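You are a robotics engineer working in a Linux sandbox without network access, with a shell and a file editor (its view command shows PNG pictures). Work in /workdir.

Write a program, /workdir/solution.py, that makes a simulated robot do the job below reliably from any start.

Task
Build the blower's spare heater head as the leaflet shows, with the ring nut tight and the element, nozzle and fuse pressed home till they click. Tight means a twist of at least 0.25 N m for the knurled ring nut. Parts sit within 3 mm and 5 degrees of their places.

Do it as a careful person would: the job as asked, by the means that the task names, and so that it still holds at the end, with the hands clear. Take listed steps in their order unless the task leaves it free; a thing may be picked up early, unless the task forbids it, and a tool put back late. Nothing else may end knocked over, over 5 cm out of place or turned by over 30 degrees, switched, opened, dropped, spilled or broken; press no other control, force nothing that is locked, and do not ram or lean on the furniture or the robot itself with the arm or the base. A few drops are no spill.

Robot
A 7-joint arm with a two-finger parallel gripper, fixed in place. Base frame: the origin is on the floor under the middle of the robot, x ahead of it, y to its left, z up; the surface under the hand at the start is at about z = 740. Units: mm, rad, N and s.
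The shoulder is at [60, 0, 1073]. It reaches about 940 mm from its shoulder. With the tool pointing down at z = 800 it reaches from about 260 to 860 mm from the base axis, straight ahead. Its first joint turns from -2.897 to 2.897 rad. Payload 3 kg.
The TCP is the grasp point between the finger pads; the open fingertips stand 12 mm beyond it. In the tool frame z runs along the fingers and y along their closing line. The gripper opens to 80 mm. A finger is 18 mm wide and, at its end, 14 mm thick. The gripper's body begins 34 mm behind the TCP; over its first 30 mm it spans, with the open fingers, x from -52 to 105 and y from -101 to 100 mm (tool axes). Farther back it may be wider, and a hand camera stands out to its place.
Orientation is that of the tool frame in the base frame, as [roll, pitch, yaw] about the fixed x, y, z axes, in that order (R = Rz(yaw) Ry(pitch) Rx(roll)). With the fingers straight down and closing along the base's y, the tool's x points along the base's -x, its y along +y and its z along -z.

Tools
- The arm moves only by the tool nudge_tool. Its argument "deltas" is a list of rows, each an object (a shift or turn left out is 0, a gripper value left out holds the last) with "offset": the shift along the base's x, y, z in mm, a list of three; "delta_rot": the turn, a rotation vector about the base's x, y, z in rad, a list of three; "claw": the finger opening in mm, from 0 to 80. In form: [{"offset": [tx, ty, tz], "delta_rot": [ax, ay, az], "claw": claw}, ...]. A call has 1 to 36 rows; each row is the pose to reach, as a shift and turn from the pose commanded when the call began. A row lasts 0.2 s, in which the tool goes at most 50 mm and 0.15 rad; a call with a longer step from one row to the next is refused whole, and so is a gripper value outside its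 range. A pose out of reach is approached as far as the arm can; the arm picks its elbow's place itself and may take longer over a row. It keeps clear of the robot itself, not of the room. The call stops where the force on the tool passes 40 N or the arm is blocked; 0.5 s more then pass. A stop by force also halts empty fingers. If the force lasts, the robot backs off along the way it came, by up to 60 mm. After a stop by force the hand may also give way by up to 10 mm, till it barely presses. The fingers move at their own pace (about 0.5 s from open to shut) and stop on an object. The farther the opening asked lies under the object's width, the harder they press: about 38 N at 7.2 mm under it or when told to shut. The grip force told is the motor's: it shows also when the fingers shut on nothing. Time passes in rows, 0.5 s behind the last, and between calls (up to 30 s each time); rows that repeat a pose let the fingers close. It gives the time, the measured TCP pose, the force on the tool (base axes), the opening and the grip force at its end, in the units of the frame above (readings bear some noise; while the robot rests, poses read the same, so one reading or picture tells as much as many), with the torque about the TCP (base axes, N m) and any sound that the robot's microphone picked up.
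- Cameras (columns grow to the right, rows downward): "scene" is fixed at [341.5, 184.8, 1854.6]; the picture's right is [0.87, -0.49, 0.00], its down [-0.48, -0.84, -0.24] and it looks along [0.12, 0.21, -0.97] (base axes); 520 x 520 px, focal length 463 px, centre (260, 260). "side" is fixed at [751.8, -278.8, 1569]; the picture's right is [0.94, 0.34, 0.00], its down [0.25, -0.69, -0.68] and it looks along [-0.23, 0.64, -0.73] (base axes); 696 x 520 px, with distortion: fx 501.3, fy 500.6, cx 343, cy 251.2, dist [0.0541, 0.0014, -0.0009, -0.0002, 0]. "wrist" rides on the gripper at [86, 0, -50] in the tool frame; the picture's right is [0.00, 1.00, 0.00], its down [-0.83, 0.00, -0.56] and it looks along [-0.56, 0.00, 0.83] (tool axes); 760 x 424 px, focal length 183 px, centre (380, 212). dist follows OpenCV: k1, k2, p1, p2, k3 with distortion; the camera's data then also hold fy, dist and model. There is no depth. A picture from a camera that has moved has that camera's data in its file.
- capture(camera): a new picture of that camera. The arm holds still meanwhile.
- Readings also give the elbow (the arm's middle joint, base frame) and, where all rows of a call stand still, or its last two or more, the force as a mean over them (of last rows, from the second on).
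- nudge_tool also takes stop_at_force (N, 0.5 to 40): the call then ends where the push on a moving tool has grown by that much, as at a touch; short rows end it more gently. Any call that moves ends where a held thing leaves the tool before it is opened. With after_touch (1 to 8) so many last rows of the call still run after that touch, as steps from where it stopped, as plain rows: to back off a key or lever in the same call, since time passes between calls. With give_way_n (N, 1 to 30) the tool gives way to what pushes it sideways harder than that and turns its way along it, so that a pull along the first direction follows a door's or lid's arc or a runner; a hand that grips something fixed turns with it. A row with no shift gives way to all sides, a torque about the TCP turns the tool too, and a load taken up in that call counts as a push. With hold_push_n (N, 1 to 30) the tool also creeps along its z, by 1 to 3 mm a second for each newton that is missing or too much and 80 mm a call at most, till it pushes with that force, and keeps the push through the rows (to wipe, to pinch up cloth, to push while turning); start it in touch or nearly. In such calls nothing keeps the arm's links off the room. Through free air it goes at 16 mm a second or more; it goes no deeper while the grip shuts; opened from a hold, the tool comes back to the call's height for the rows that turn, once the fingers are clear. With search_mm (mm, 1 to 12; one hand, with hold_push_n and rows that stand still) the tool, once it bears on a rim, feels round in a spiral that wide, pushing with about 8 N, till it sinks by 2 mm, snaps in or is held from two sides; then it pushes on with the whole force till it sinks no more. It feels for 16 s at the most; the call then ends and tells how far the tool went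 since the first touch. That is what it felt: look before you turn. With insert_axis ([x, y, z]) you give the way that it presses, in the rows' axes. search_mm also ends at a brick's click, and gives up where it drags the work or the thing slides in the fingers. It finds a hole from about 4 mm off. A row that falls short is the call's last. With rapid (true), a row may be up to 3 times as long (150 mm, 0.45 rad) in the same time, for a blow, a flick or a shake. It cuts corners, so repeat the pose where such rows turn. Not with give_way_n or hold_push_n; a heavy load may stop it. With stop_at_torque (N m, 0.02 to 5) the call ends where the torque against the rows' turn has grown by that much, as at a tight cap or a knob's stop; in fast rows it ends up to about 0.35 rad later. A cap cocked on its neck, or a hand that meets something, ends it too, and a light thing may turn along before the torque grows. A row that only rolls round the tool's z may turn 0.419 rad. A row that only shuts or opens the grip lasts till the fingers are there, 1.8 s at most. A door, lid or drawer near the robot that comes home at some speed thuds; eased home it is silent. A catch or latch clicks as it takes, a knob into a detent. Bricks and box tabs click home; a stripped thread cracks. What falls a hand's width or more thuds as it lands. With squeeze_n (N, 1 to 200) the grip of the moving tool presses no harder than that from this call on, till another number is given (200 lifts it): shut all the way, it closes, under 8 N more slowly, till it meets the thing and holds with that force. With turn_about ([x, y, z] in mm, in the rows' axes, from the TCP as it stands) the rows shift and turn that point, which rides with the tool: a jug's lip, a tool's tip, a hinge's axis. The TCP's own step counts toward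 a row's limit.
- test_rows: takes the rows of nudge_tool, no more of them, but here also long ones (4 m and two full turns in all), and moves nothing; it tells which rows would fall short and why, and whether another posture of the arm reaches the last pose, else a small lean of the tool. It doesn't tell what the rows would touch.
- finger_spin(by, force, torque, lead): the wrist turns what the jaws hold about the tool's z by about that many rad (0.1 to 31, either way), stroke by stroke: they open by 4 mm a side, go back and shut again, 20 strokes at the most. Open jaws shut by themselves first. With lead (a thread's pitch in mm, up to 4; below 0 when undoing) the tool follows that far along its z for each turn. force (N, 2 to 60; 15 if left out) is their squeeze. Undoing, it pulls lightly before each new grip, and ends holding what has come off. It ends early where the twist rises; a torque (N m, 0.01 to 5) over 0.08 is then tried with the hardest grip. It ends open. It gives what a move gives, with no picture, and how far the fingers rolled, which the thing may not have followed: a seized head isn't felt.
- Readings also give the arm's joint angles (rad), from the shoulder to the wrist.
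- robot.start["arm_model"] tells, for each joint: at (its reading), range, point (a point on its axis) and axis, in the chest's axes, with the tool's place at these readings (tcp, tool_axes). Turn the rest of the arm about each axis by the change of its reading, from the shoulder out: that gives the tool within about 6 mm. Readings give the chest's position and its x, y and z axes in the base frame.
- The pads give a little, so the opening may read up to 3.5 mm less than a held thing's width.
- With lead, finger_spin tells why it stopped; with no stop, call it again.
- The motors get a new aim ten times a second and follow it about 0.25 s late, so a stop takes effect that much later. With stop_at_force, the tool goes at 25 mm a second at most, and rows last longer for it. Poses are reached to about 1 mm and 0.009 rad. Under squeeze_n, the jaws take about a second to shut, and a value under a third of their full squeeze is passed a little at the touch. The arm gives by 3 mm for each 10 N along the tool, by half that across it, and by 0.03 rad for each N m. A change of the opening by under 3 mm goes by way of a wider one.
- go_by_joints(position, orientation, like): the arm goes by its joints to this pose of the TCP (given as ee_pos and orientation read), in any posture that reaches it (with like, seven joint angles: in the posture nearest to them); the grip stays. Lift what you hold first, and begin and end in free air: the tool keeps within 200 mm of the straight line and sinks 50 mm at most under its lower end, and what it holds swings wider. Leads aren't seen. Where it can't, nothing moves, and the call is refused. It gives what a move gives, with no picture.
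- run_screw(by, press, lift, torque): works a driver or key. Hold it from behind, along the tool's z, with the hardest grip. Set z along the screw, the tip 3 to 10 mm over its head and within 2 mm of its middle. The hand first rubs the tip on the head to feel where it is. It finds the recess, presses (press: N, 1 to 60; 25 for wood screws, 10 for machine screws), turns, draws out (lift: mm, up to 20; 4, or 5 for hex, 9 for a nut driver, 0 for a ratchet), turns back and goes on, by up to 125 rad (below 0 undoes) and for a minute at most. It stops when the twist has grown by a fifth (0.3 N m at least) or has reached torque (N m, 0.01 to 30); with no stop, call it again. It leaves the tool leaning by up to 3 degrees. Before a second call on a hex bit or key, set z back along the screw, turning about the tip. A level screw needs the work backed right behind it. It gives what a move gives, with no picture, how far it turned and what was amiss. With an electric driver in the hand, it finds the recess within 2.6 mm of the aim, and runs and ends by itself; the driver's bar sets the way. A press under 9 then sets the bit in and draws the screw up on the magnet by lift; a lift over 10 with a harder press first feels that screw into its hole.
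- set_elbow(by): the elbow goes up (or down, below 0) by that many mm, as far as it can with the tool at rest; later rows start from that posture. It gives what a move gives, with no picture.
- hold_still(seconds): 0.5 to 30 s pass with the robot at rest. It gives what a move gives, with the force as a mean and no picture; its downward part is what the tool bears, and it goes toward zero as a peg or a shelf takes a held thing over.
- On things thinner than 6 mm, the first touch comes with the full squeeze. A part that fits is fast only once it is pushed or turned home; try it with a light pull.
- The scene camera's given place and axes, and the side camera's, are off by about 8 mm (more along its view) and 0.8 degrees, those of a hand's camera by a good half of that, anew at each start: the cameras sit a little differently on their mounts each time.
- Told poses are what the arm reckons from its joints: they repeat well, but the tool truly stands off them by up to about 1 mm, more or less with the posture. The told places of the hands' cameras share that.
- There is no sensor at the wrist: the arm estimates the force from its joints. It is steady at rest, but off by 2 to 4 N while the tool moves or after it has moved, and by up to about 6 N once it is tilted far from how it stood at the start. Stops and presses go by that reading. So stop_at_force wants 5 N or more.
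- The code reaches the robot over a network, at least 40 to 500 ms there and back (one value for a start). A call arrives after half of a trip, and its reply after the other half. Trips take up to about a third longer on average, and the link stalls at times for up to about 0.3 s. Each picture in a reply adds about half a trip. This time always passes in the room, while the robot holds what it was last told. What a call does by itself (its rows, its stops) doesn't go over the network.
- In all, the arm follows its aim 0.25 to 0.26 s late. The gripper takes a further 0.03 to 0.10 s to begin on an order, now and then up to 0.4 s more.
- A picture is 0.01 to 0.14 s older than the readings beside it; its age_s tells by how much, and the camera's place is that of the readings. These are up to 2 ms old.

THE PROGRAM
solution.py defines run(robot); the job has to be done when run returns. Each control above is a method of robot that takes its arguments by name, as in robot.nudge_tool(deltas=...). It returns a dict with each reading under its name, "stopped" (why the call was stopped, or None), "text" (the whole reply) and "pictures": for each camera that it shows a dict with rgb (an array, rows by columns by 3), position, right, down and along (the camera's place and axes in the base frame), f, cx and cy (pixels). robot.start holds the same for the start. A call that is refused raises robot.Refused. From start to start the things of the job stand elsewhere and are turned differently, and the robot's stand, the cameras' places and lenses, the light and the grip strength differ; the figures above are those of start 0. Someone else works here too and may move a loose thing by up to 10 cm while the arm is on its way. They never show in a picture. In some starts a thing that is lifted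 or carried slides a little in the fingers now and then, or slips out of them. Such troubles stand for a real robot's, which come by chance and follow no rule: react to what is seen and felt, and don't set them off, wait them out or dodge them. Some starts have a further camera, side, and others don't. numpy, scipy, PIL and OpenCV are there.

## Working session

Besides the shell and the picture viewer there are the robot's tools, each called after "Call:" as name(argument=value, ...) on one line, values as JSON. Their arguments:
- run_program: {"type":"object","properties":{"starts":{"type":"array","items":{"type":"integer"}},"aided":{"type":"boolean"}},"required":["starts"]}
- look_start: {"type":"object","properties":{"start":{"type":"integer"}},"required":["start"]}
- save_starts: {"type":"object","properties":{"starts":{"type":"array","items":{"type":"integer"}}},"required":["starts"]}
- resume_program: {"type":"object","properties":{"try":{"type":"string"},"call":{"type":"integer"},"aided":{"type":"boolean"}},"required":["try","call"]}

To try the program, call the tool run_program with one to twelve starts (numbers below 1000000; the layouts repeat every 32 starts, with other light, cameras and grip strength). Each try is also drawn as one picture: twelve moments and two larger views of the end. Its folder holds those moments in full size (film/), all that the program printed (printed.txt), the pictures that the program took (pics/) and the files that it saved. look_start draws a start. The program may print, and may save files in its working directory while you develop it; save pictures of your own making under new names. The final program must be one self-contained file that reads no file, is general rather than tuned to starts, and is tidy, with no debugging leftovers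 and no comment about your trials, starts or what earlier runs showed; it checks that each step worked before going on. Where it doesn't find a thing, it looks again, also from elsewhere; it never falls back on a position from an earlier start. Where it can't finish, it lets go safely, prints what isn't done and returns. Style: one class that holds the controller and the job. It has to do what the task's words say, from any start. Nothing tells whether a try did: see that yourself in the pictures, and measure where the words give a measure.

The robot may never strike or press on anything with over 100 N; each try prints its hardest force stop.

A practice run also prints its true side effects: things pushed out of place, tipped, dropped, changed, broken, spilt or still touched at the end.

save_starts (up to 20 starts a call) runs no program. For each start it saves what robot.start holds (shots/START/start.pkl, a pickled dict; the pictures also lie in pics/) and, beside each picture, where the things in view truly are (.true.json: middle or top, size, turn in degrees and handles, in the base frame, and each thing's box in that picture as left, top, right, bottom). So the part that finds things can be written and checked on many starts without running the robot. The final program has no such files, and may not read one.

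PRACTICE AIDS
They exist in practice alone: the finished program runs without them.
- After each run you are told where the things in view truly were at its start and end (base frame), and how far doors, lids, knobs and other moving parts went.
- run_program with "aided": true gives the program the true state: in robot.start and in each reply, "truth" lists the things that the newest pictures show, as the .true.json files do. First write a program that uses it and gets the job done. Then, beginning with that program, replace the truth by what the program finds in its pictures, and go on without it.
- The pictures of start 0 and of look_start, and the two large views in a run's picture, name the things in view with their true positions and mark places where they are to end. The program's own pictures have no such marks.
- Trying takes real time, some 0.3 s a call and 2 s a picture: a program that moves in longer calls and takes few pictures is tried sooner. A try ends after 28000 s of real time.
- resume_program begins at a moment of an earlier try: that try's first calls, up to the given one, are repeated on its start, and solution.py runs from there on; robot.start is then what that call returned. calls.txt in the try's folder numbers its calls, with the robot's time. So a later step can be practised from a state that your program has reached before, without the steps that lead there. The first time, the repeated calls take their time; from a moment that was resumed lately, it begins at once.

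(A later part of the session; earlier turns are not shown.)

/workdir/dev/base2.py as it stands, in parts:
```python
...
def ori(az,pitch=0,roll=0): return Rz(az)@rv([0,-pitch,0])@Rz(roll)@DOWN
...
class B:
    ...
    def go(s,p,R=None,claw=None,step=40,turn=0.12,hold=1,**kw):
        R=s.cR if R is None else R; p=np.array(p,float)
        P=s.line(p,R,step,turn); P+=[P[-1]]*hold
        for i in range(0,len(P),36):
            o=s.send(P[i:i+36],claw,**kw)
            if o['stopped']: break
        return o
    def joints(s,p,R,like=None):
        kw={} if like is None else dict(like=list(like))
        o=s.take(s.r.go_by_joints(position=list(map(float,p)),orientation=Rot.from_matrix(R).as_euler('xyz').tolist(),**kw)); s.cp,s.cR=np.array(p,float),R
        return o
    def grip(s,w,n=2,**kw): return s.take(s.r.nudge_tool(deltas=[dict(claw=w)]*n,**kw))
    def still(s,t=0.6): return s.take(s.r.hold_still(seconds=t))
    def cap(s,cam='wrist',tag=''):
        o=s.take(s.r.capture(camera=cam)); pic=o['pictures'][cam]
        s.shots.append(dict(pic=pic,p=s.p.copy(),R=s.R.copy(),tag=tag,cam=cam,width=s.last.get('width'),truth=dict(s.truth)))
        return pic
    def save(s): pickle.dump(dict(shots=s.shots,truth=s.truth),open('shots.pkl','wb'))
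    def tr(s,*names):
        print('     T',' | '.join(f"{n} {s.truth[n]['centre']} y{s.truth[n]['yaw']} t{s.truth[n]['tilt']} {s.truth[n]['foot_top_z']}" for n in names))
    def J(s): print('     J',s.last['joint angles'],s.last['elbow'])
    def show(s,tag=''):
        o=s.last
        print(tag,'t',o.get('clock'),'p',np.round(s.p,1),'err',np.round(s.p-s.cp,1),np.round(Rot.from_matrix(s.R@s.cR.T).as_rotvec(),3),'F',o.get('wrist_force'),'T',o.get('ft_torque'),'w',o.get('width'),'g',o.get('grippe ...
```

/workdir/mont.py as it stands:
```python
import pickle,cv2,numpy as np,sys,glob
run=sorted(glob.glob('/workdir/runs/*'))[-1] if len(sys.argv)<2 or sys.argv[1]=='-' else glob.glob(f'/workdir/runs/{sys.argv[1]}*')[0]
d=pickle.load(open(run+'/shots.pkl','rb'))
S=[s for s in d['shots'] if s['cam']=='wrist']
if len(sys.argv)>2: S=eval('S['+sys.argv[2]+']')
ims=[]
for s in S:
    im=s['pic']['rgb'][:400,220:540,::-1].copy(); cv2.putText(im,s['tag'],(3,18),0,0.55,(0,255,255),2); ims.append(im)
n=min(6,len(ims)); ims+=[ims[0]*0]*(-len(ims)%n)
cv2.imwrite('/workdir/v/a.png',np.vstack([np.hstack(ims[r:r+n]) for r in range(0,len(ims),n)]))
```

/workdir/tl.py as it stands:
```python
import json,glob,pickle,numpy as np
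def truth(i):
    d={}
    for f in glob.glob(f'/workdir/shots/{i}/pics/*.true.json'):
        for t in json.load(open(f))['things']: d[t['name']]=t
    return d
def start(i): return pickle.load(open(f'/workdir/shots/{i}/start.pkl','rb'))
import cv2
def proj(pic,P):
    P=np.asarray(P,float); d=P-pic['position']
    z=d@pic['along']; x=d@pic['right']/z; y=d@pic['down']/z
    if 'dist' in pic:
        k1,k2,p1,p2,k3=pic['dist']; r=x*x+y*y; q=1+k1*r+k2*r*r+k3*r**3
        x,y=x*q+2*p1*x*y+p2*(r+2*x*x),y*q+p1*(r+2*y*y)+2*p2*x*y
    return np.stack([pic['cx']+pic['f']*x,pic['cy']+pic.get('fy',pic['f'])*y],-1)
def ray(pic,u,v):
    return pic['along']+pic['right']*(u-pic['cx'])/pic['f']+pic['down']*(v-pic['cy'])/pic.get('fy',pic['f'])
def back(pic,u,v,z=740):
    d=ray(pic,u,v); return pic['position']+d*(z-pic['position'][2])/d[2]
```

```bash
cd /workdir; d=$(ls -d runs/* | tail -1); cat $d/printed.txt | cut -c1-150 | head -40; python3 mont.py
```

```text
     T nozzle [413.0, -259.0, 766.0] y-72.0 t0 [740.0, 792.0]
at nozzle t 477.4 p [ 468.9 -295.2  760.7] err [-0.1 -0.2 -0.3] [-0.002  0.003  0.   ] F [1.1, 1.1, 0.7] T [-0.01, 0.1, 0.16] w 80.0 g 0.1
gripped t 478.9 p [ 468.9 -295.1  760.8] err [-0.1 -0.1 -0.2] [-0.003  0.002  0.   ] F [1.0, 1.3, 0.5] T [-0.02, 0.06, 0.13] w 0.0 g 25.5
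     T nozzle [409.0, -256.0, 766.0] y-72.0 t0 [740.0, 792.0]
     T nozzle [409.0, -256.0, 766.0] y-72.0 t0 [740.0, 792.0]
up t 481.2 p [ 468.4 -295.2  999.8] err [-0.6 -0.2 -0.2] [-0.001  0.001  0.   ] F [0.7, 0.6, 1.0] T [-0.04, 0.14, 0.0] w 0.0 g 25.5
over t 486.1 p [563.2 164.6 974.4] err [-0.4 -0.1 -0.6] [ 0.002  0.    -0.001] F [0.5, 1.1, -0.5] T [-0.03, 0.06, 0.16] w 0.0 g 25.8
     T nozzle [409.0, -256.0, 766.0] y-72.0 t0 [740.0, 792.0] | guard [563.0, 165.0, 876.0] y-139.0 t0 [816.0, 937.0]
down t 489.4 p [563.8 164.6 959. ] err [ 0.2 -0.1  0. ] [ 0.002  0.    -0.001] F [1.3, 0.3, 1.2] T [0.01, 0.13, 0.15] w 0.0 g 25.6
     T nozzle [409.0, -256.0, 766.0] y-72.0 t0 [740.0, 792.0]
down t 490.5 p [563.7 164.6 957.1] err [ 0.1 -0.1  0.1] [ 0.002  0.    -0.001] F [1.1, -0.1, 1.1] T [0.05, 0.16, 0.11] w 0.0 g 25.7
     T nozzle [409.0, -256.0, 766.0] y-72.0 t0 [740.0, 792.0]
down t 491.5 p [563.7 164.6 955.2] err [ 0.1 -0.1  0.2] [ 0.002  0.    -0.001] F [0.8, -0.1, 1.2] T [0.01, 0.11, 0.13] w 0.0 g 25.7
     T nozzle [409.0, -256.0, 766.0] y-72.0 t0 [740.0, 792.0]
down t 492.6 p [563.7 164.6 953.1] err [ 0.1 -0.1  0.1] [ 0.002  0.    -0.001] F [0.4, 0.2, 0.8] T [0.09, 0.02, 0.08] w 0.0 g 25.3
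     T nozzle [409.0, -256.0, 766.0] y-72.0 t0 [740.0, 792.0]
down t 493.6 p [563.7 164.4 951.5] err [ 0.1 -0.3  0.5] [ 0.002  0.    -0.001] F [0.7, -0.2, 1.1] T [0.07, 0.05, 0.11] w 0.0 g 25.5
     T nozzle [409.0, -256.0, 766.0] y-72.0 t0 [740.0, 792.0]
down t 494.7 p [563.8 164.5 948.8] err [ 0.2 -0.2 -0.2] [ 0.002  0.    -0.001] F [0.9, 0.1, 0.7] T [0.05, 0.09, 0.18] w 0.0 g 25.7
     T nozzle [409.0, -256.0, 766.0] y-72.0 t0 [740.0, 792.0]
down t 495.7 p [563.5 164.5 946.8] err [-0.1 -0.2 -0.2] [ 0.002  0.    -0.001] F [1.1, 0.0, 0.3] T [0.08, -0.04, 0.35] w 0.0 g 26.0
     T nozzle [409.0, -256.0, 766.0] y-72.0 t0 [740.0, 792.0]
down t 496.8 p [563.7 164.7 945. ] err [0.1 0.  0. ] [ 0.002  0.    -0.001] F [1.1, 0.6, 0.6] T [0.0, 0.01, 0.38] w 0.0 g 25.7
     T nozzle [409.0, -256.0, 766.0] y-72.0 t0 [740.0, 792.0]
down t 497.8 p [563.5 164.6 942.9] err [-0.1 -0.1 -0.1] [ 0.002  0.    -0.001] F [1.2, 0.3, 0.5] T [0.09, 0.13, 0.28] w 0.0 g 25.7
     T nozzle [409.0, -256.0, 766.0] y-72.0 t0 [740.0, 792.0]
down t 498.9 p [563.6 164.6 941. ] err [ 0.  -0.1  0. ] [ 0.002  0.    -0.001] F [0.6, 0.0, 0.0] T [0.03, 0.02, 0.17] w 0.0 g 25.8
     T nozzle [409.0, -256.0, 766.0] y-72.0 t0 [740.0, 792.0]
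down t 499.9 p [563.5 164.4 939.1] err [-0.1 -0.3  0.1] [ 0.002  0.    -0.001] F [0.1, 0.0, 0.2] T [0.1, -0.1, 0.19] w 0.0 g 25.8
     T nozzle [409.0, -256.0, 766.0] y-72.0 t0 [740.0, 792.0]
down t 500.9 p [563.6 164.5 936.9] err [ 0.  -0.2 -0.1] [ 0.002  0.    -0.001] F [0.9, 0.8, -0.4] T [-0.01, 0.03, 0.17] w 0.0 g 25.9
     T nozzle [409.0, -256.0, 766.0] y-72.0 t0 [740.0, 792.0]
down t 502.0 p [563.5 164.5 935. ] err [-0.1 -0.2  0. ] [ 0.002  0.    -0.001] F [0.5, 1.3, -1.1] T [0.1, 0.08, 0.11] w 0.0 g 25.5
     T nozzle [409.0, -256.0, 766.0] y-72.0 t0 [740.0, 792.0]
down t 503.1 p [563.7 164.5 933.1] err [ 0.1 -0.2  0.1] [ 0.002  0.    -0.001] F [0.6, 1.7, -0.7] T [0.01, 0.06, 0.08] w 0.0 g 25.5
     T nozzle [409.0, -256.0, 766.0] y-72.0 t0 [740.0, 792.0]
down t 504.1 p [563.8 164.4 930.9] err [ 0.2 -0.3 -0.1] [ 0.002  0.    -0.001] F [0.5, 2.1, -0.1] T [-0.08, 0.05, 0.11] w 0.0 g 26.2
     T nozzle [409.0, -256.0, 766.0] y-72.0 t0 [740.0, 792.0]
down t 505.2 p [563.9 164.6 930.5] err [ 0.3 -0.1  1.5] [ 0.001 -0.002 -0.001] F [0.0, 1.4, 3.3] T [-0.07, 0.02, 0.17] w 0.0 g 25.3
     T nozzle [409.0, -256.0, 766.0] y-72.0 t0 [740.0, 792.0]
```

View /workdir/v/a.png

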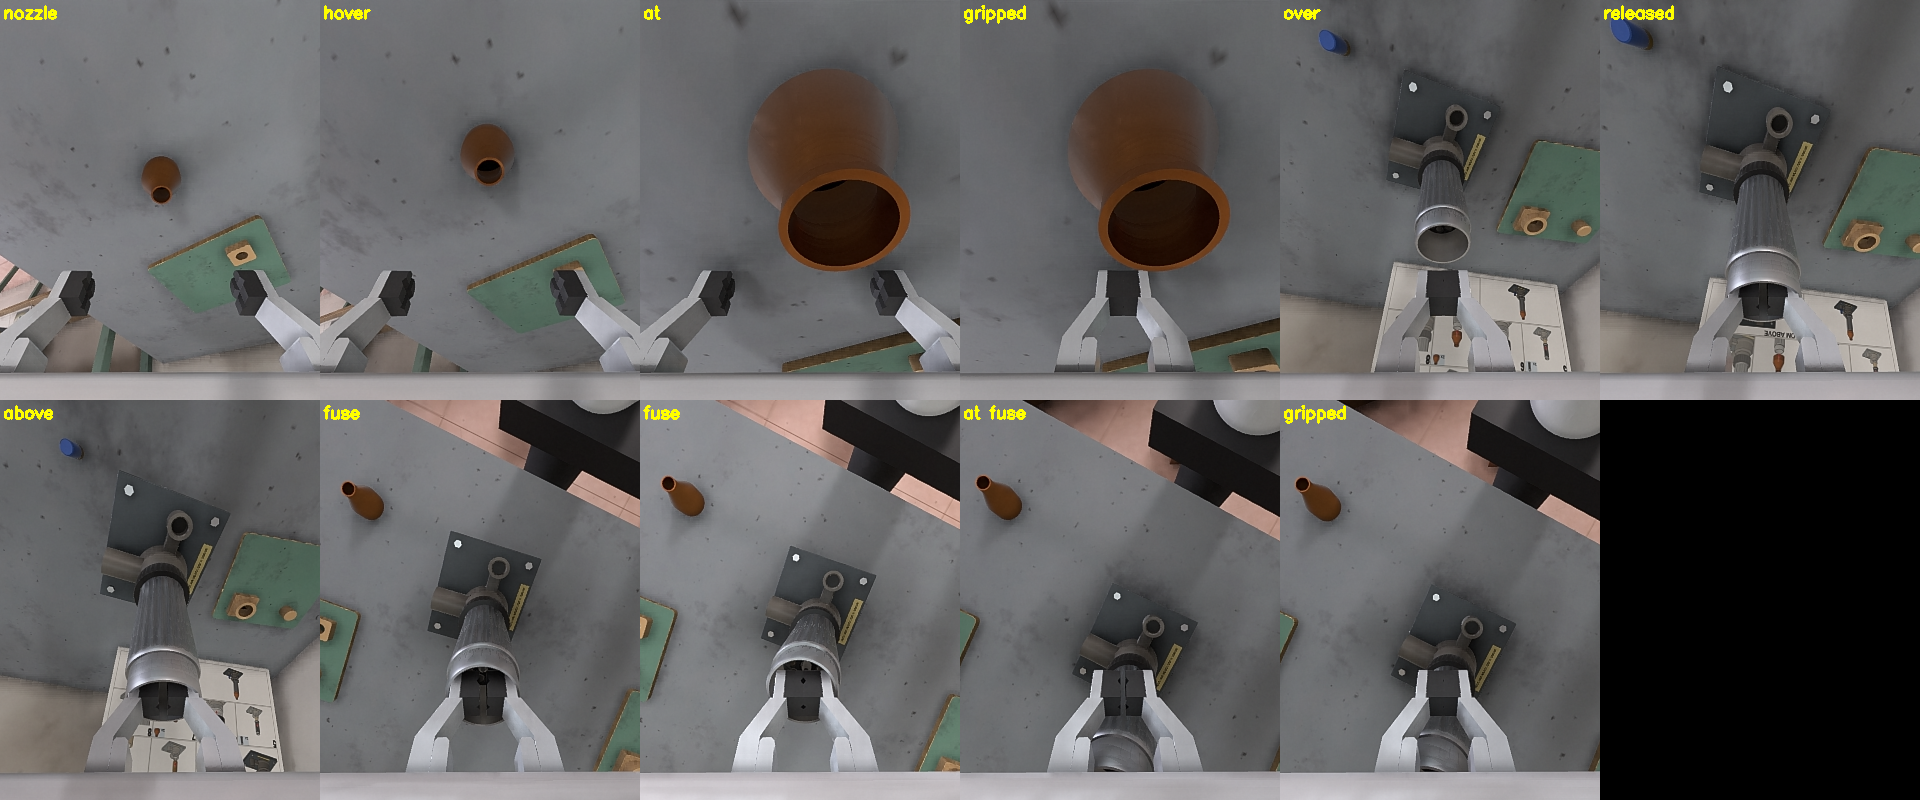

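```bash
cd /workdir; cat > dev/e11.py <<'EOF'
def run(robot):
    b=B(robot); T=b.truth
    H=np.array([563.6,164.7,0])
    def settle(name,z,R,claw):
        c=np.zeros(3)
        while np.linalg.norm(c-T[name]['centre'])>1.5:
            c=np.array(T[name]['centre']); b.go([c[0],c[1],z],R,claw=claw); b.still(1.0); b.cap(tag='hover')
        return c
    R=ori(-0.5)
    b.joints([469,-295,900],R,like=b.last['joint angles']); b.cap(tag='nozzle')
    c=settle('nozzle',825,R,80)
    b.go([c[0],c[1],761],R,step=6,stop_at_force=6); b.show('at nozzle'); b.cap(tag='at')
    b.grip(0,n=1); b.show('gripped'); b.tr('nozzle'); b.cap(tag='gripped')
    assert b.last['width']>30
    b.go([c[0],c[1],1000]); b.tr('nozzle'); b.show('up')
    R=ori(0.3)
    b.go(H+[0,0,1000],R); b.go(H+[0,0,975],R,step=8); b.cap(tag='over'); b.show('over'); b.tr('nozzle','guard'); b.cap('side')
    b.go(H+[0,0,959],step=3)
    for k in range(16):
        o=b.go(b.cp-[0,0,2],hold=1); print(b.p,(b.p-b.cp).round(1),o['wrist_force'],o['width'],T['nozzle']['foot_top_z'],T['nozzle']['tilt'])
        if 'snap' in o['text'] or o['stopped']: break
    b.go(b.cp-[0,0,1.5],hold=1); b.show('down'); b.tr('nozzle','guard')
    b.go(b.p+[0,0,2],step=2); b.show('pull'); b.tr('nozzle','guard')
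    b.go(b.p); b.grip(70,n=1); b.show('open'); b.tr('nozzle','guard','housing'); b.cap(tag='released')
    b.go(H+[0,0,1030]); b.cap(tag='above')
    th=np.radians(50); R=ori(0.3,-th)
    c=np.array(T['fuse']['centre'])
    b.go([520,-20,1030],ori(0.3,-0.3)); b.go([c[0],c[1],900],R,claw=40); b.cap(tag='fuse')
    c=settle('fuse',815,R,40)
    b.go([c[0],c[1],777],R,step=6,stop_at_force=6); b.cap(tag='at fuse')
    b.grip(0,n=1); b.show('gripped'); b.tr('fuse'); b.cap(tag='gripped')
    b.go([c[0],c[1],860]); b.tr('fuse','housing'); b.show('up'); b.J()
    b.save()
EOF
cat dev/base2.py dev/e11.py > solution.py
```

```text
(no output)
```

Call:
resume_program(try="014_start1", call=276, aided=true)

```text
start 1: the program ran to its end; ended at 523 s after 47 calls; force stops 0; side effects: none; picture: runs/016_start1/film.png
truly, at the start (base frame, mm): heater housing middle [549.0, 154.0, 778.0], turned -178.0 degrees; mica sleeve middle [551.0, 264.0, 785.0], turned -81.0 degrees; diffuser disc middle [533.0, 483.0, 755.0], turned 172.0 degrees; ribbed guard middle [508.0, -103.0, 800.0], turned -165.0 degrees; heating element middle [624.0, 360.0, 810.0], turned -82.0 degrees; knurled ring nut middle [589.0, -41.0, 750.0], turned 79.0 degrees; copper nozzle middle [469.0, -295.0, 766.0], turned -73.0 degrees; thermal fuse middle [474.0, 18.0, 760.0], turned -76.0 degrees
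truly, at the end (base frame, mm): heater housing middle [549.0, 155.0, 778.0], turned 179.0 degrees; ribbed guard middle [563.0, 165.0, 876.0], turned -139.0 degrees; knurled ring nut middle [564.0, 165.0, 814.0], turned 52.0 degrees; copper nozzle middle [564.0, 165.0, 947.0], turned -26.0 degrees; thermal fuse middle [474.0, 18.0, 760.0], turned -76.0 degrees; guard board middle [687.0, -290.0, 755.0], turned -84.0 degrees; element board middle [572.0, 403.0, 757.0], turned -82.0 degrees
  0.6  1.7] [1.0, 3.1, 2.8] 44.9 [930.0, 983.0] 1
[563.4 165.5 948.4] [-0.2  0.8  1.4] [0.6, 2.7, 3.0] 44.9 [927.0, 980.0] 1
[563.3 165.5 947.4] [-0.3  0.8  2.4] [0.0, 3.1, 4.7] 44.9 [927.0, 979.0] 1
[563.4 165.6 946.8] [-0.2  0.9  3.8] [-1.0, 2.8, 6.9] 44.9 [926.0, 978.0] 1
[563.3 165.6 945.9] [-0.3  0.9  4.9] [-1.8, 2.8, 9.2] 44.9 [925.0, 978.0] 1
[563.4 165.4 943.2] [-0.2  0.7  4.2] [-1.9, 2.8, 9.0] 44.9 [922.0, 975.0] 1
   >> ['heard: snap']
[563.3 165.3 941.7] [-0.3  0.6  4.7] [-1.8, 2.1, 10.0] 44.9 [921.0, 973.0] 0
down t 506.3 p [563.3 165.3 941.6] err [-0.3  0.6  6.1] [ 0.006 -0.    -0.003] F [-3.1, 1.7, 13.2] T [0.17, 0.02, 0.31] w 44.9 g 32.6
     T nozzle [563.0, 165.0, 947.0] y-27.0 t0 [921.0, 973.0] | guard [563.0, 165.0, 876.0] y-139.0 t0 [816.0, 937.0]
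pull t 508.1 p [563.3 165.3 941.7] err [ 0.   0.  -1.9] [ 0.001  0.002 -0.005] F [1.0, 0.5, -4.5] T [0.16, -0.08, 0.28] w 44.9 g 33.2
     T nozzle [563.0, 165.0, 947.0] y-27.0 t1 [921.0, 973.0] | guard [563.0, 165.0, 876.0] y-139.0 t0 [816.0, 937.0]
open t 510.2 p [563.3 165.4 941.8] err [0.  0.1 0.1] [0.001 0.002 0.004] F [0.3, 0.4, 0.5] T [0.04, -0.04, 0.23] w 69.9 g 0.1
     T nozzle [563.0, 165.0, 947.0] y-27.0 t1 [921.0, 973.0] | guard [563.0, 165.0, 876.0] y-139.0 t0 [816.0, 937.0] | housing [549.0, 155.0, 778.0] y179.0 t0 [740.0, 816.0]
   >> ['the forearm leant on something, up to 28 N', 'stopped in row 4: the arm was blocked (forearm on something outside); the commanded pose is now the measured one']
   >> ['the forearm leant on something, up to 13 N']
   >> ['the forearm leant on something, up to 45 N', 'hardest press of base, trunk or arm so far: 45 N', 'stopped in row 3: the arm was blocked (forearm on something outside); the commanded pose is now the measured one']
   >> ['the forearm leant on something, up to 11 N', 'hardest press of base, trunk or arm so far: 45 N']
gripped t 521.9 p [480.5  18.8 833.9] err [6.5 0.8 0. ] [ 0.006 -0.012 -0.004] F [0.0, -1.8, 3.0] T [0.44, -0.3, -0.04] w 0.0 g 26.0
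     T fuse [474.0, 18.0, 760.0] y-76.0 t0 [740.0, 780.0]
   >> ['the forearm leant on something, up to 11 N', 'hardest press of base, trunk or arm so far: 45 N']
     T fuse [474.0, 18.0, 760.0] y-76.0 t0 [740.0, 780.0] | housing [549.0, 155.0, 778.0] y179.0 t0 [740.0, 816.0]
up t 523.2 p [479.4  19.4 859.9] err [ 5.4  1.4 -0.1] [ 0.002 -0.016 -0.004] F [1.8, -0.7, 3.3] T [0.53, -0.31, 0.02] w 0.0 g 25.6
     J [0.319, 0.48, -0.215, 2.025, -0.063, 1.489, -0.178] [272.4, 50.9, 1316.0]
```

```bash
cd /workdir; d=$(ls -d runs/* | tail -1); cat $d/printed.txt | cut -c1-150 | head -32; python3 mont.py; tail -2 $d/calls.txt
```

```text
at nozzle t 482.0 p [ 409.1 -256.   761.1] err [0.1 0.  0.1] [ 0.    -0.003  0.002] F [1.1, 1.1, 1.2] T [-0.03, 0.07, 0.05] w 80.0 g 0.0
gripped t 484.0 p [ 409.1 -255.9  760.9] err [ 0.1  0.1 -0.1] [ 0.    -0.003  0.002] F [1.0, 1.1, 1.2] T [-0.02, 0.02, 0.07] w 44.9 g 32.2
     T nozzle [409.0, -255.0, 766.0] y-73.0 t0 [740.0, 792.0]
     T nozzle [408.0, -256.0, 1005.0] y-73.0 t0 [979.0, 1031.0]
up t 486.2 p [ 408.4 -256.3  999.6] err [-0.6 -0.3 -0.4] [ 0.002 -0.003  0.002] F [-0.3, -0.4, -1.6] T [0.11, 0.09, -0.05] w 44.9 g 32.9
over t 491.2 p [563.6 164.3 974.8] err [ 0.  -0.4 -0.2] [-0.001  0.004 -0.003] F [0.3, -0.5, 0.3] T [0.13, -0.02, 0.12] w 44.9 g 33.1
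     T nozzle [564.0, 164.0, 980.0] y-27.0 t1 [954.0, 1007.0] | guard [563.0, 165.0, 876.0] y-139.0 t0 [816.0, 937.0]
[563.8 164.4 956.6] [ 0.2 -0.3 -0.4] [1.0, -0.1, 0.2] 44.9 [936.0, 988.0] 1
[563.9 164.9 956. ] [0.3 0.2 1. ] [0.5, 1.0, 1.2] 44.9 [935.0, 987.0] 1
[563.4 165.2 953.7] [-0.2  0.5  0.7] [1.3, 3.3, 1.9] 44.9 [932.0, 985.0] 1
[563.5 165.3 952.3] [-0.1  0.6  1.3] [1.6, 3.2, 2.8] 44.9 [932.0, 984.0] 1
[563.2 165.3 950.7] [-0.4  0.6  1.7] [1.0, 3.1, 2.8] 44.9 [930.0, 983.0] 1
[563.4 165.5 948.4] [-0.2  0.8  1.4] [0.6, 2.7, 3.0] 44.9 [927.0, 980.0] 1
[563.3 165.5 947.4] [-0.3  0.8  2.4] [0.0, 3.1, 4.7] 44.9 [927.0, 979.0] 1
[563.4 165.6 946.8] [-0.2  0.9  3.8] [-1.0, 2.8, 6.9] 44.9 [926.0, 978.0] 1
[563.3 165.6 945.9] [-0.3  0.9  4.9] [-1.8, 2.8, 9.2] 44.9 [925.0, 978.0] 1
[563.4 165.4 943.2] [-0.2  0.7  4.2] [-1.9, 2.8, 9.0] 44.9 [922.0, 975.0] 1
   >> ['heard: snap']
[563.3 165.3 941.7] [-0.3  0.6  4.7] [-1.8, 2.1, 10.0] 44.9 [921.0, 973.0] 0
down t 506.3 p [563.3 165.3 941.6] err [-0.3  0.6  6.1] [ 0.006 -0.    -0.003] F [-3.1, 1.7, 13.2] T [0.17, 0.02, 0.31] w 44.9 g 32.6
     T nozzle [563.0, 165.0, 947.0] y-27.0 t0 [921.0, 973.0] | guard [563.0, 165.0, 876.0] y-139.0 t0 [816.0, 937.0]
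pull t 508.1 p [563.3 165.3 941.7] err [ 0.   0.  -1.9] [ 0.001  0.002 -0.005] F [1.0, 0.5, -4.5] T [0.16, -0.08, 0.28] w 44.9 g 33.2
     T nozzle [563.0, 165.0, 947.0] y-27.0 t1 [921.0, 973.0] | guard [563.0, 165.0, 876.0] y-139.0 t0 [816.0, 937.0]
open t 510.2 p [563.3 165.4 941.8] err [0.  0.1 0.1] [0.001 0.002 0.004] F [0.3, 0.4, 0.5] T [0.04, -0.04, 0.23] w 69.9 g 0.1
     T nozzle [563.0, 165.0, 947.0] y-27.0 t1 [921.0, 973.0] | guard [563.0, 165.0, 876.0] y-139.0 t0 [816.0, 937.0] | housing [549.0, 155.0, 778.0] y
   >> ['the forearm leant on something, up to 28 N', 'stopped in row 4: the arm was blocked (forearm on something outside); the commanded pose is now 
   >> ['the forearm leant on something, up to 13 N']
   >> ['the forearm leant on something, up to 45 N', 'hardest press of base, trunk or arm so far: 45 N', 'stopped in row 3: the arm was blocked (forea
   >> ['the forearm leant on something, up to 11 N', 'hardest press of base, trunk or arm so far: 45 N']
gripped t 521.9 p [480.5  18.8 833.9] err [6.5 0.8 0. ] [ 0.006 -0.012 -0.004] F [0.0, -1.8, 3.0] T [0.44, -0.3, -0.04] w 0.0 g 26.0
     T fuse [474.0, 18.0, 760.0] y-76.0 t0 [740.0, 780.0]
   >> ['the forearm leant on something, up to 11 N', 'hardest press of base, trunk or arm so far: 45 N']
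322 522.0 s capture
323 523.2 s nudge_tool
```

View /workdir/v/a.png

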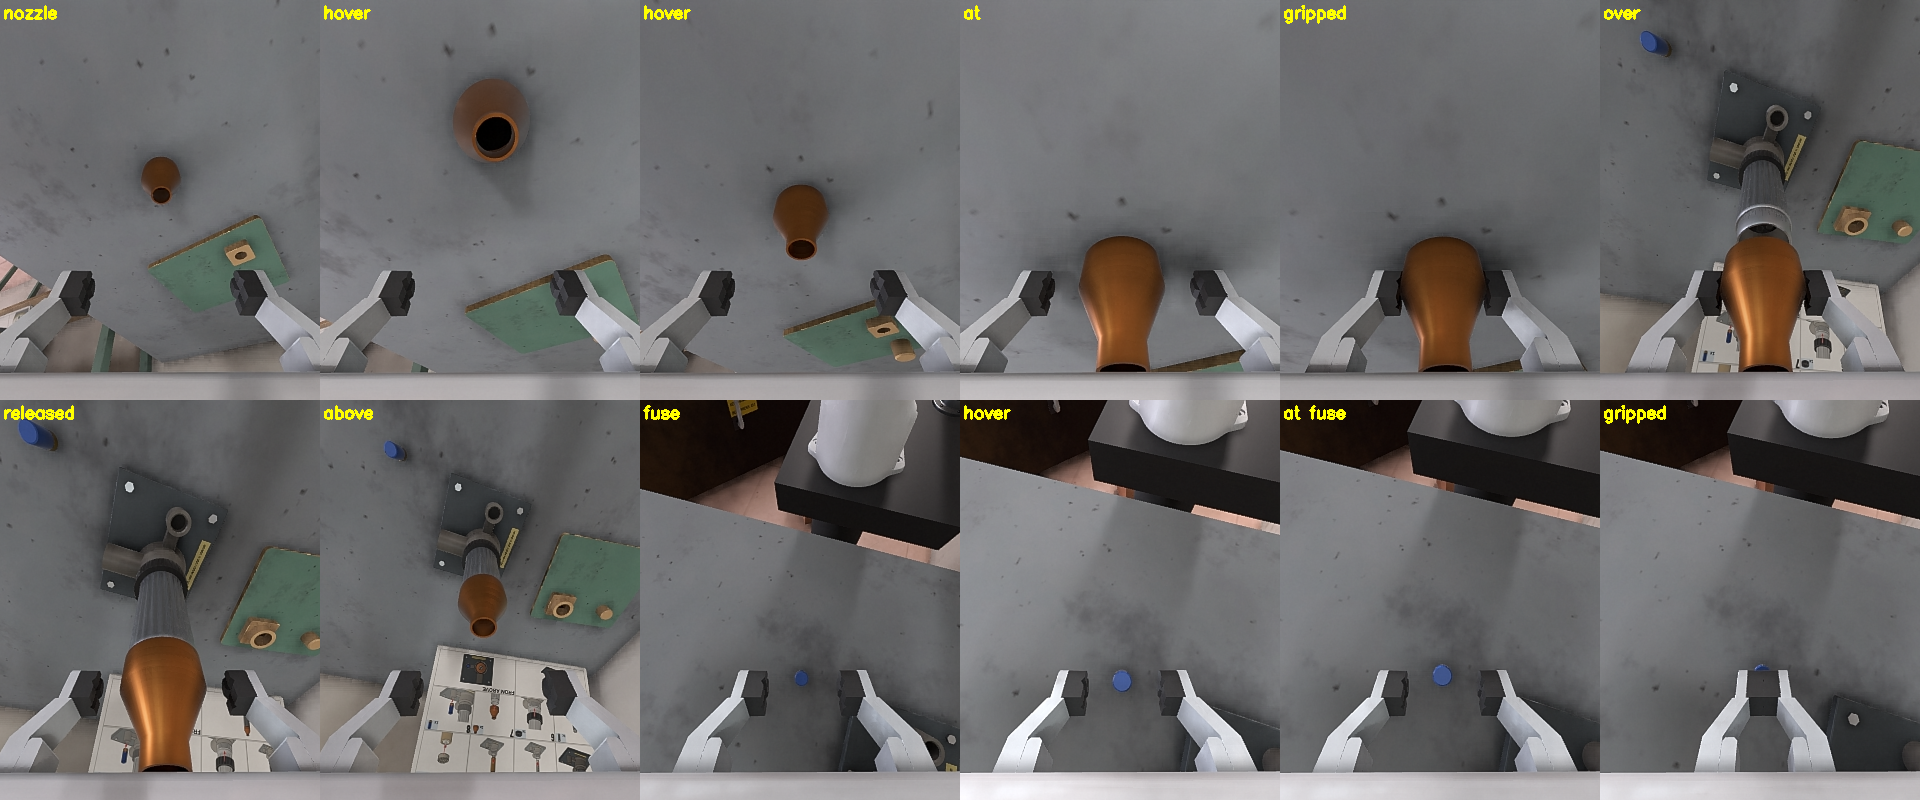

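```bash
cd /workdir; awk '$2>509 && $2<514' runs/016_start1/calls.txt; cat > dev/e12.py <<'EOF'
def run(robot):
    b=B(robot); T=b.truth
    H=np.array([563.4,165,0])
    def settle(name,z,R,claw):
        c=np.zeros(3)
        while np.linalg.norm(c-T[name]['centre'])>1.5:
            c=np.array(T[name]['centre']); b.go([c[0],c[1],z],R,claw=claw); b.still(1.0); b.cap(tag='hover')
        return c
    th=np.radians(50); R=ori(-0.6,-th)
    b.joints([520,-20,1030],ori(-0.3,-0.3),like=b.last['joint angles']); b.go([474,18,900],R,claw=40); b.cap(tag='fuse')
    c=settle('fuse',815,R,40)
    b.go([c[0],c[1],777],R,step=6,stop_at_force=6); b.cap(tag='at fuse')
    b.grip(0,n=1); b.show('gripped'); b.tr('fuse'); b.cap(tag='gripped')
    assert b.last['width']>8
    b.go([c[0],c[1],1020]); b.tr('fuse'); b.show('up'); b.J()
    b.go([470,100,1040],ori(0.8,-th)); b.J()
    R=ori(2.3,-th); h=np.array([502.5,165.8,0])
    b.go(h+[-20,20,1040],R); b.J(); b.go(h+[-20,20,900],R); b.J(); b.cap(tag='over'); b.tr('fuse','housing')
    b.go(h+[0,0,850],R,step=10); b.cap(tag='over');b.show('over'); b.J(); b.tr('fuse')
    b.go(h+[0,0,828],R,step=4); b.cap(tag='over'); b.cap('side')
    for k in range(20):
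        o=b.go(b.cp-[0,0,2],hold=1); print(b.p,(b.p-b.cp).round(1),o['wrist_force'],o['width'],T['fuse']['centre'],T['fuse']['foot_top_z'],T['fuse']['tilt'])
        if 'snap' in o['text'] or o['stopped'] or (b.p-b.cp)[2]>7: break
    b.cap(tag='in')
    b.go(b.p+[0,0,1.5],step=2); b.show('pull'); b.tr('fuse')
    b.go(b.p); b.grip(30,n=1); b.show('open'); b.tr('fuse','housing'); b.cap(tag='released')
    b.go(b.cp-60*R[:,2]); b.cap(tag='away'); b.cap('side')
    b.save()
EOF
cat dev/base2.py dev/e12.py > solution.py
```

```text
308 509.2 s nudge_tool
309 510.2 s nudge_tool
310 510.4 s capture
311 511.9 s nudge_tool
312 512.1 s capture
```

Call:
resume_program(try="016_start1", call=311, aided=true)

```text
start 1: the program ran to its end; ended at 559 s after 38 calls; force stops 0; side effects: none; picture: runs/017_start1/film.png
truly, at the start (base frame, mm): heater housing middle [549.0, 154.0, 778.0], turned -178.0 degrees; mica sleeve middle [551.0, 264.0, 785.0], turned -81.0 degrees; diffuser disc middle [533.0, 483.0, 755.0], turned 172.0 degrees; ribbed guard middle [508.0, -103.0, 800.0], turned -165.0 degrees; heating element middle [624.0, 360.0, 810.0], turned -82.0 degrees; knurled ring nut middle [589.0, -41.0, 750.0], turned 79.0 degrees; copper nozzle middle [469.0, -295.0, 766.0], turned -73.0 degrees; thermal fuse middle [474.0, 18.0, 760.0], turned -76.0 degrees
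truly, at the end (base frame, mm): heater housing middle [549.0, 155.0, 778.0], turned 179.0 degrees; ribbed guard middle [563.0, 165.0, 876.0], turned -139.0 degrees; knurled ring nut middle [564.0, 165.0, 814.0], turned 52.0 degrees; copper nozzle middle [563.0, 165.0, 947.0], turned -27.0 degrees; thermal fuse middle [502.0, 166.0, 792.0], turned 91.0 degrees; element board middle [572.0, 403.0, 757.0], turned -82.0 degrees
 0.3 -0.1 -0.2] [-0.001 -0.004 -0.002] F [0.9, -0.9, 1.4] T [0.18, -0.11, 0.07] w 14.8 g 32.6
     T fuse [474.0, 18.0, 760.0] y-76.0 t0 [740.0, 780.0]
     T fuse [473.0, 18.0, 1003.0] y-76.0 t0 [983.0, 1023.0]
up t 525.7 p [ 473.2   18.2 1020.2] err [-0.8  0.2  0.2] [ 0.001 -0.003 -0.001] F [0.9, -0.6, 0.6] T [0.23, 0.01, 0.05] w 14.8 g 32.6
     J [0.045, 0.148, -0.194, 2.049, 0.37, 1.759, 0.354] [187.0, -10.0, 1374.0]
     J [0.319, 0.164, 0.087, 1.969, -0.319, 1.831, -0.335] [184.1, 49.0, 1370.9]
     J [0.435, -0.199, 0.244, 2.482, -0.99, 1.072, -1.021] [66.0, 24.9, 1399.0]
     J [0.41, 0.129, 0.246, 2.487, -1.248, 0.972, -0.654] [162.0, 66.1, 1376.0]
     T fuse [483.0, 185.0, 883.0] y90.0 t0 [863.0, 903.0] | housing [549.0, 155.0, 778.0] y179.0 t0 [740.0, 816.0]
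over t 540.3 p [502.  165.2 849.8] err [-0.5 -0.6 -0.2] [ 0.    -0.001 -0.002] F [1.2, 3.2, 1.2] T [0.02, 0.17, -0.17] w 14.8 g 33.0
     J [0.382, 0.276, 0.195, 2.442, -1.395, 0.93, -0.546] [205.9, 76.0, 1355.0]
     T fuse [503.0, 165.0, 833.0] y90.0 t0 [813.0, 853.0]
[502.7 166.  825.4] [ 0.2  0.2 -0.6] [2.5, 2.6, 2.4] 14.8 [503.0, 166.0, 809.0] [789.0, 829.0] 0
[502.6 165.9 824.1] [0.1 0.1 0.1] [2.5, 2.0, 2.3] 14.8 [503.0, 166.0, 807.0] [787.0, 827.0] 0
[502.8 165.9 822. ] [0.3 0.1 0. ] [2.0, 2.1, 2.3] 14.8 [503.0, 166.0, 805.0] [785.0, 825.0] 0
[502.7 166.1 820.1] [0.2 0.3 0.1] [1.8, 2.4, 2.5] 14.8 [503.0, 166.0, 803.0] [783.0, 823.0] 0
[502.1 166.  819.1] [-0.4  0.2  1.1] [-0.2, 1.3, 6.0] 14.8 [503.0, 166.0, 802.0] [782.0, 822.0] 0
[502.  165.8 815.7] [-0.5  0.  -0.3] [-1.0, 2.3, 2.1] 14.8 [502.0, 166.0, 799.0] [779.0, 819.0] 0
[502.  165.9 814. ] [-0.5  0.1  0. ] [-1.6, 1.7, 2.1] 14.8 [502.0, 166.0, 797.0] [777.0, 817.0] 0
[502.  165.9 812. ] [-0.5  0.1  0. ] [-1.9, 1.6, 2.0] 14.8 [502.0, 166.0, 795.0] [775.0, 815.0] 0
[502.1 165.9 809.9] [-0.4  0.1 -0.1] [-2.2, 1.8, 2.0] 14.8 [502.0, 166.0, 793.0] [773.0, 813.0] 0
   >> ['heard: snap']
[501.3 165.8 808. ] [-1.2  0.   0. ] [-2.6, 1.7, 1.6] 14.8 [502.0, 166.0, 791.0] [771.0, 811.0] 0
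   >> ['heard: pop']
pull t 554.8 p [501.6 165.7 810.1] err [ 0.3 -0.1  0.6] [ 0.001 -0.002 -0.003] F [2.7, 2.1, 1.4] T [0.13, 0.27, -0.2] w 14.8 g 33.0
     T fuse [502.0, 166.0, 793.0] y91.0 t0 [773.0, 813.0]
open t 556.9 p [501.4 165.8 809.8] err [-0.2  0.1 -0.3] [ 0.    -0.001 -0.002] F [2.6, 2.4, 1.4] T [0.09, 0.26, -0.22] w 29.9 g 0.0
     T fuse [502.0, 166.0, 792.0] y91.0 t0 [772.0, 812.0] | housing [549.0, 155.0, 778.0] y179.0 t0 [740.0, 816.0]
```

```bash
cd /workdir; d=$(ls -d runs/* | tail -1); cat $d/printed.txt | cut -c1-150 | head -22; python3 mont.py; tail -2 $d/calls.txt
```

```text
gripped t 523.2 p [474.3  17.9 776.8] err [ 0.3 -0.1 -0.2] [-0.001 -0.004 -0.002] F [0.9, -0.9, 1.4] T [0.18, -0.11, 0.07] w 14.8 g 32.6
     T fuse [474.0, 18.0, 760.0] y-76.0 t0 [740.0, 780.0]
     T fuse [473.0, 18.0, 1003.0] y-76.0 t0 [983.0, 1023.0]
up t 525.7 p [ 473.2   18.2 1020.2] err [-0.8  0.2  0.2] [ 0.001 -0.003 -0.001] F [0.9, -0.6, 0.6] T [0.23, 0.01, 0.05] w 14.8 g 32.6
     J [0.045, 0.148, -0.194, 2.049, 0.37, 1.759, 0.354] [187.0, -10.0, 1374.0]
     J [0.319, 0.164, 0.087, 1.969, -0.319, 1.831, -0.335] [184.1, 49.0, 1370.9]
     J [0.435, -0.199, 0.244, 2.482, -0.99, 1.072, -1.021] [66.0, 24.9, 1399.0]
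     J [0.41, 0.129, 0.246, 2.487, -1.248, 0.972, -0.654] [162.0, 66.1, 1376.0]
     T fuse [483.0, 185.0, 883.0] y90.0 t0 [863.0, 903.0] | housing [549.0, 155.0, 778.0] y179.0 t0 [740.0, 816.0]
over t 540.3 p [502.  165.2 849.8] err [-0.5 -0.6 -0.2] [ 0.    -0.001 -0.002] F [1.2, 3.2, 1.2] T [0.02, 0.17, -0.17] w 14.8 g 33.0
     J [0.382, 0.276, 0.195, 2.442, -1.395, 0.93, -0.546] [205.9, 76.0, 1355.0]
     T fuse [503.0, 165.0, 833.0] y90.0 t0 [813.0, 853.0]
[502.7 166.  825.4] [ 0.2  0.2 -0.6] [2.5, 2.6, 2.4] 14.8 [503.0, 166.0, 809.0] [789.0, 829.0] 0
[502.6 165.9 824.1] [0.1 0.1 0.1] [2.5, 2.0, 2.3] 14.8 [503.0, 166.0, 807.0] [787.0, 827.0] 0
[502.8 165.9 822. ] [0.3 0.1 0. ] [2.0, 2.1, 2.3] 14.8 [503.0, 166.0, 805.0] [785.0, 825.0] 0
[502.7 166.1 820.1] [0.2 0.3 0.1] [1.8, 2.4, 2.5] 14.8 [503.0, 166.0, 803.0] [783.0, 823.0] 0
[502.1 166.  819.1] [-0.4  0.2  1.1] [-0.2, 1.3, 6.0] 14.8 [503.0, 166.0, 802.0] [782.0, 822.0] 0
[502.  165.8 815.7] [-0.5  0.  -0.3] [-1.0, 2.3, 2.1] 14.8 [502.0, 166.0, 799.0] [779.0, 819.0] 0
[502.  165.9 814. ] [-0.5  0.1  0. ] [-1.6, 1.7, 2.1] 14.8 [502.0, 166.0, 797.0] [777.0, 817.0] 0
[502.  165.9 812. ] [-0.5  0.1  0. ] [-1.9, 1.6, 2.0] 14.8 [502.0, 166.0, 795.0] [775.0, 815.0] 0
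[502.1 165.9 809.9] [-0.4  0.1 -0.1] [-2.2, 1.8, 2.0] 14.8 [502.0, 166.0, 793.0] [773.0, 813.0] 0
   >> ['heard: snap']
348 558.6 s capture
349 558.8 s capture
```

View /workdir/v/a.png

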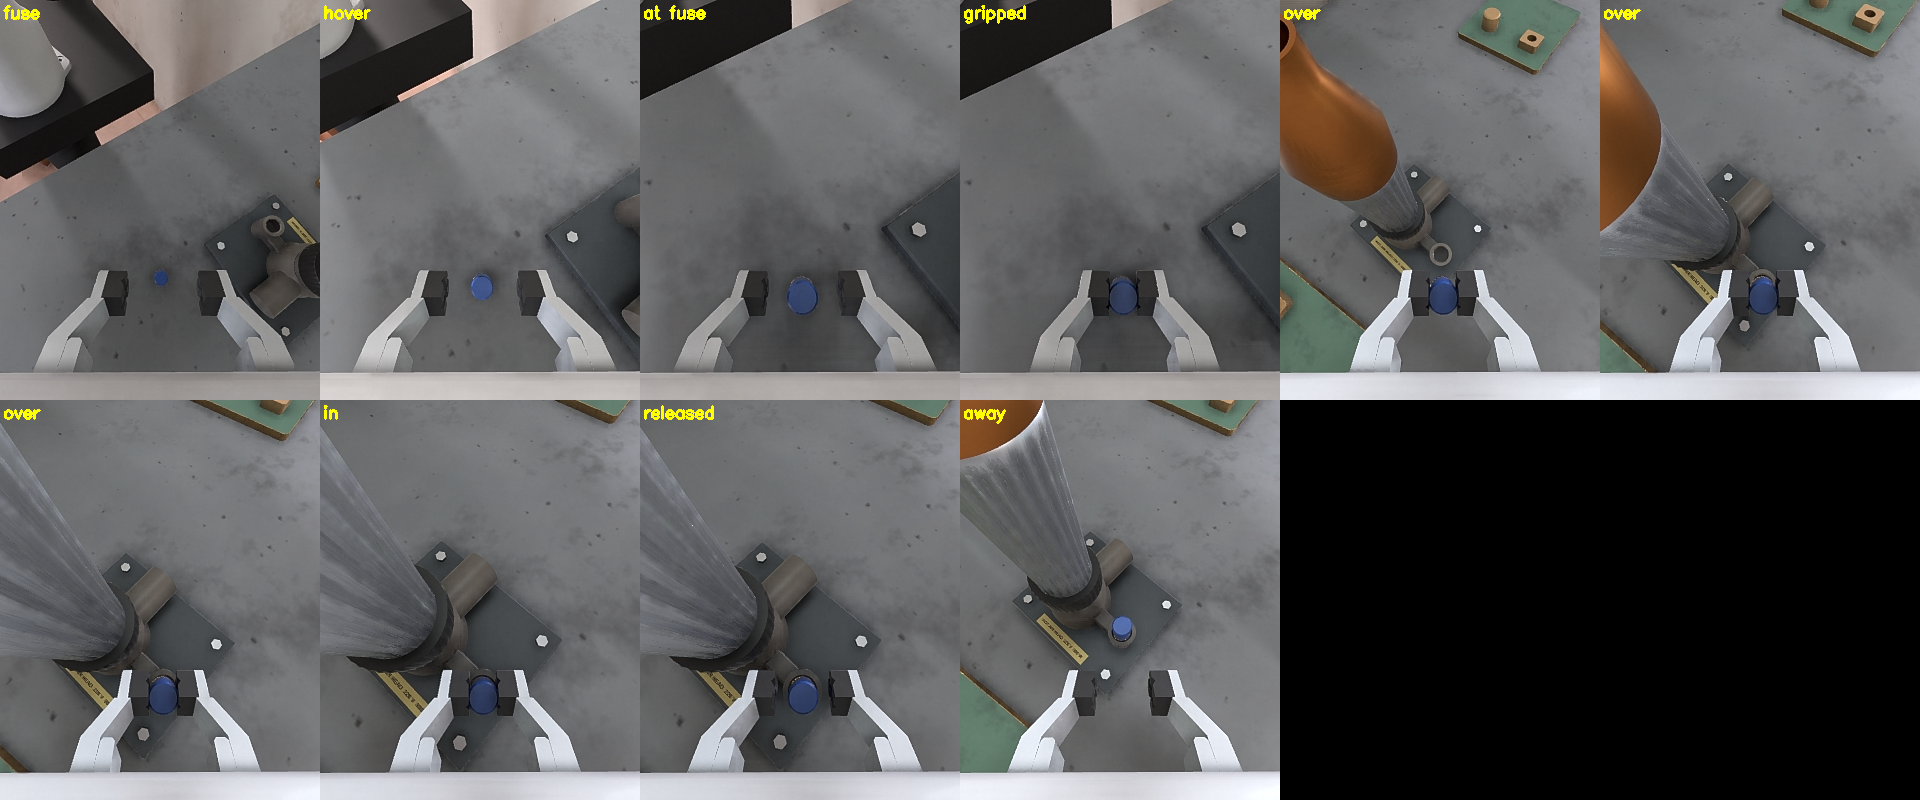

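```bash
cd /workdir; python3 - <<'EOF'
from tl import *
ims=[]
for i in range(32):
    s=start(i); im=s['pictures']['scene']['rgb'][:,:,::-1].copy(); im=cv2.resize(im,(240,240),interpolation=cv2.INTER_AREA); cv2.putText(im,str(i),(3,18),0,0.6,(0,255,255),2); ims.append(im)
cv2.imwrite('v/a.png',np.vstack([np.hstack(ims[r:r+8]) for r in range(0,32,8)]))
ims=[]
for i in range(32):
    s=start(i); im=s['pictures']['wrist']['rgb'][:380,:,::-1].copy(); im=cv2.resize(im,(380,190),interpolation=cv2.INTER_AREA); cv2.putText(im,str(i),(3,18),0,0.6,(0,255,255),2); ims.append(im)
ims+=[ims[0]*0]*3
cv2.imwrite('v/b.png',np.vstack([np.hstack(ims[r:r+5]) for r in range(0,35,5)]))
for i in range(32):
    s=start(i); T=truth(i); P=np.array([t['centre'] for t in T.values()]); az=np.degrees(np.arctan2(P[:,1],P[:,0]-60))
    print(i,np.round(s['ee_pos']),np.round(s['chest position'],0) if 'chest position' in s else '',az.min().round(),az.max().round(),end=' | ')
print(); print(s.keys()); print(s['arm_model'])
EOF
```

```text
0 [ 401.   86. 1066.] [   0.    0. 1073.] 5.0 78.0 | 1 [ 415.  101. 1042.] [  -0.   -0. 1073.] -36.0 46.0 | 2 [ 232.  495. 1006.] [  -0.   -0. 1073.] 9.0 76.0 | 3 [ 394.  283. 1052.] [   0.    0. 1073.] 15.0 84.0 | 4 [ 428.  125. 1047.] [   0.   -0. 1073.] -48.0 38.0 | 5 [ 379.  390. 1010.] [  -0.   -0. 1073.] 17.0 85.0 | 6 [ 290.  468. 1003.] [   0.    0. 1073.] -19.0 41.0 | 7 [ 355. -206. 1058.] [  -0.   -0. 1073.] -49.0 28.0 | 8 [ 415.  298. 1050.] [   0.   -0. 1073.] -53.0 34.0 | 9 [ 392.  122. 1035.] [  -0.   -0. 1073.] 12.0 71.0 | 10 [ 474.  106. 1004.] [   0.   -0. 1073.] -51.0 36.0 | 11 [ 359. -326. 1086.] [  -0.   -0. 1073.] -45.0 25.0 | 12 [ 355. -173. 1064.] [   0.    0. 1073.] -19.0 44.0 | 13 [ 428.  294. 1002.] [  -0.    0. 1073.] -21.0 49.0 | 14 [ 382.  382.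 1089.] [  -0.    0. 1073.] -37.0 37.0 | 15 [ 412.    7. 1064.] [  -0.   -0. 1073.] -37.0 29.0 | 16 [ 482.   56. 1053.] [   0.    0. 1073.] 16.0 76.0 | 17 [  74.  387. 1099.] [  -0.    0. 1073.] 17.0 75.0 | 18 [ 148.  426. 1069.] [  -0.   -0. 1073.] 11.0 80.0 | 19 [ 468. -138. 1042.] [  -0.    0. 1073.] -47.0 43.0 | 20 [ 522.  -17. 1093.] [  -0.   -0. 1073.] -40.0 32.0 | 21 [ 314. -255. 1024.] [  -0.    0. 1073.] -40.0 22.0 | 22 [ 360. -329. 1086.] [   0.    0. 1073.] -41.0 28.0 | 23 [368. 317. 998.] [   0.   -0. 1073.] 5.0 75.0 | 24 [ 317.  456. 1021.] [  -0.    0. 1073.] 10.0 69.0 | 25 [ 229.  509. 1028.] [   0.   -0. 1073.] 17.0 81.0 | 26 [ 385.  327. 1006.] [  -0.    0. 1073.] -41.0 30.0 | 27 [ 345.  317. 1103.] [  -0.   -0. 1073.] -37.0 38.0 | 28 [ 121.  492. 1077.] [  -0.    0. 1073.] 1.0 80.0 | 29 [ 156.  485. 1005.] [  -0.   -0. 1073.] 3.0 80.0 | 30 [ 434.  306. 1045.] [   0.    0. 1073.] 5.0 60.0 | 31 [461.  99. 996.] [   0.   -0. 1073.] 8.0 68.0 | 
dict_keys(['stopped', 'text', 'clock', 'ee_pos', 'orientation', 'wrist_force', 'ft_torque', 'width', 'gripper_force', 'joint angles', 'elbow', 'chest position', 'chest axes', 'pictures', 'arm_model'])
{'at': [0.23195, -0.30316, 0.01012, 2.61031, 0.00401, 0.83374, 0.23841], 'range': [[-2.86234, 2.86234], [-1.72788, 1.72788], [-2.86234, 2.86234], [0.10472, 3.03687], [-2.86234, 2.86234], [-0.57596, 3.12414], [-3.64774, 2.07694]], 'point': [[60.0, 0.0, 0.0], [60.0, 0.0, 0.0], [-31.8, -21.7, 301.6], [44.6, -2.8, 326.2], [374.8, 78.0, 129.5], [374.8, 78.0, 129.5], [460.4, 98.8, 22.5]], 'axis': [[0.0, 0.0, 1.0], [-0.2299, 0.9732, 0.0], [-0.2905, -0.0686, 0.9544], [-0.2393, 0.9709, -0.003], [0.7199, 0.1754, -0.6716], [-0.2367, 0.9716, 0.0], [0.0007, 0.0002, -1.0]], 'slides': [False, False, False, False, False, False, False],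 'tcp': [460.5, 98.9, -77.5], 'tool_axes': [[-1.0, -0.0005, -0.0007], [-0.0005, 1.0, 0.0002], [0.0007, 0.0002, -1.0]]}
```

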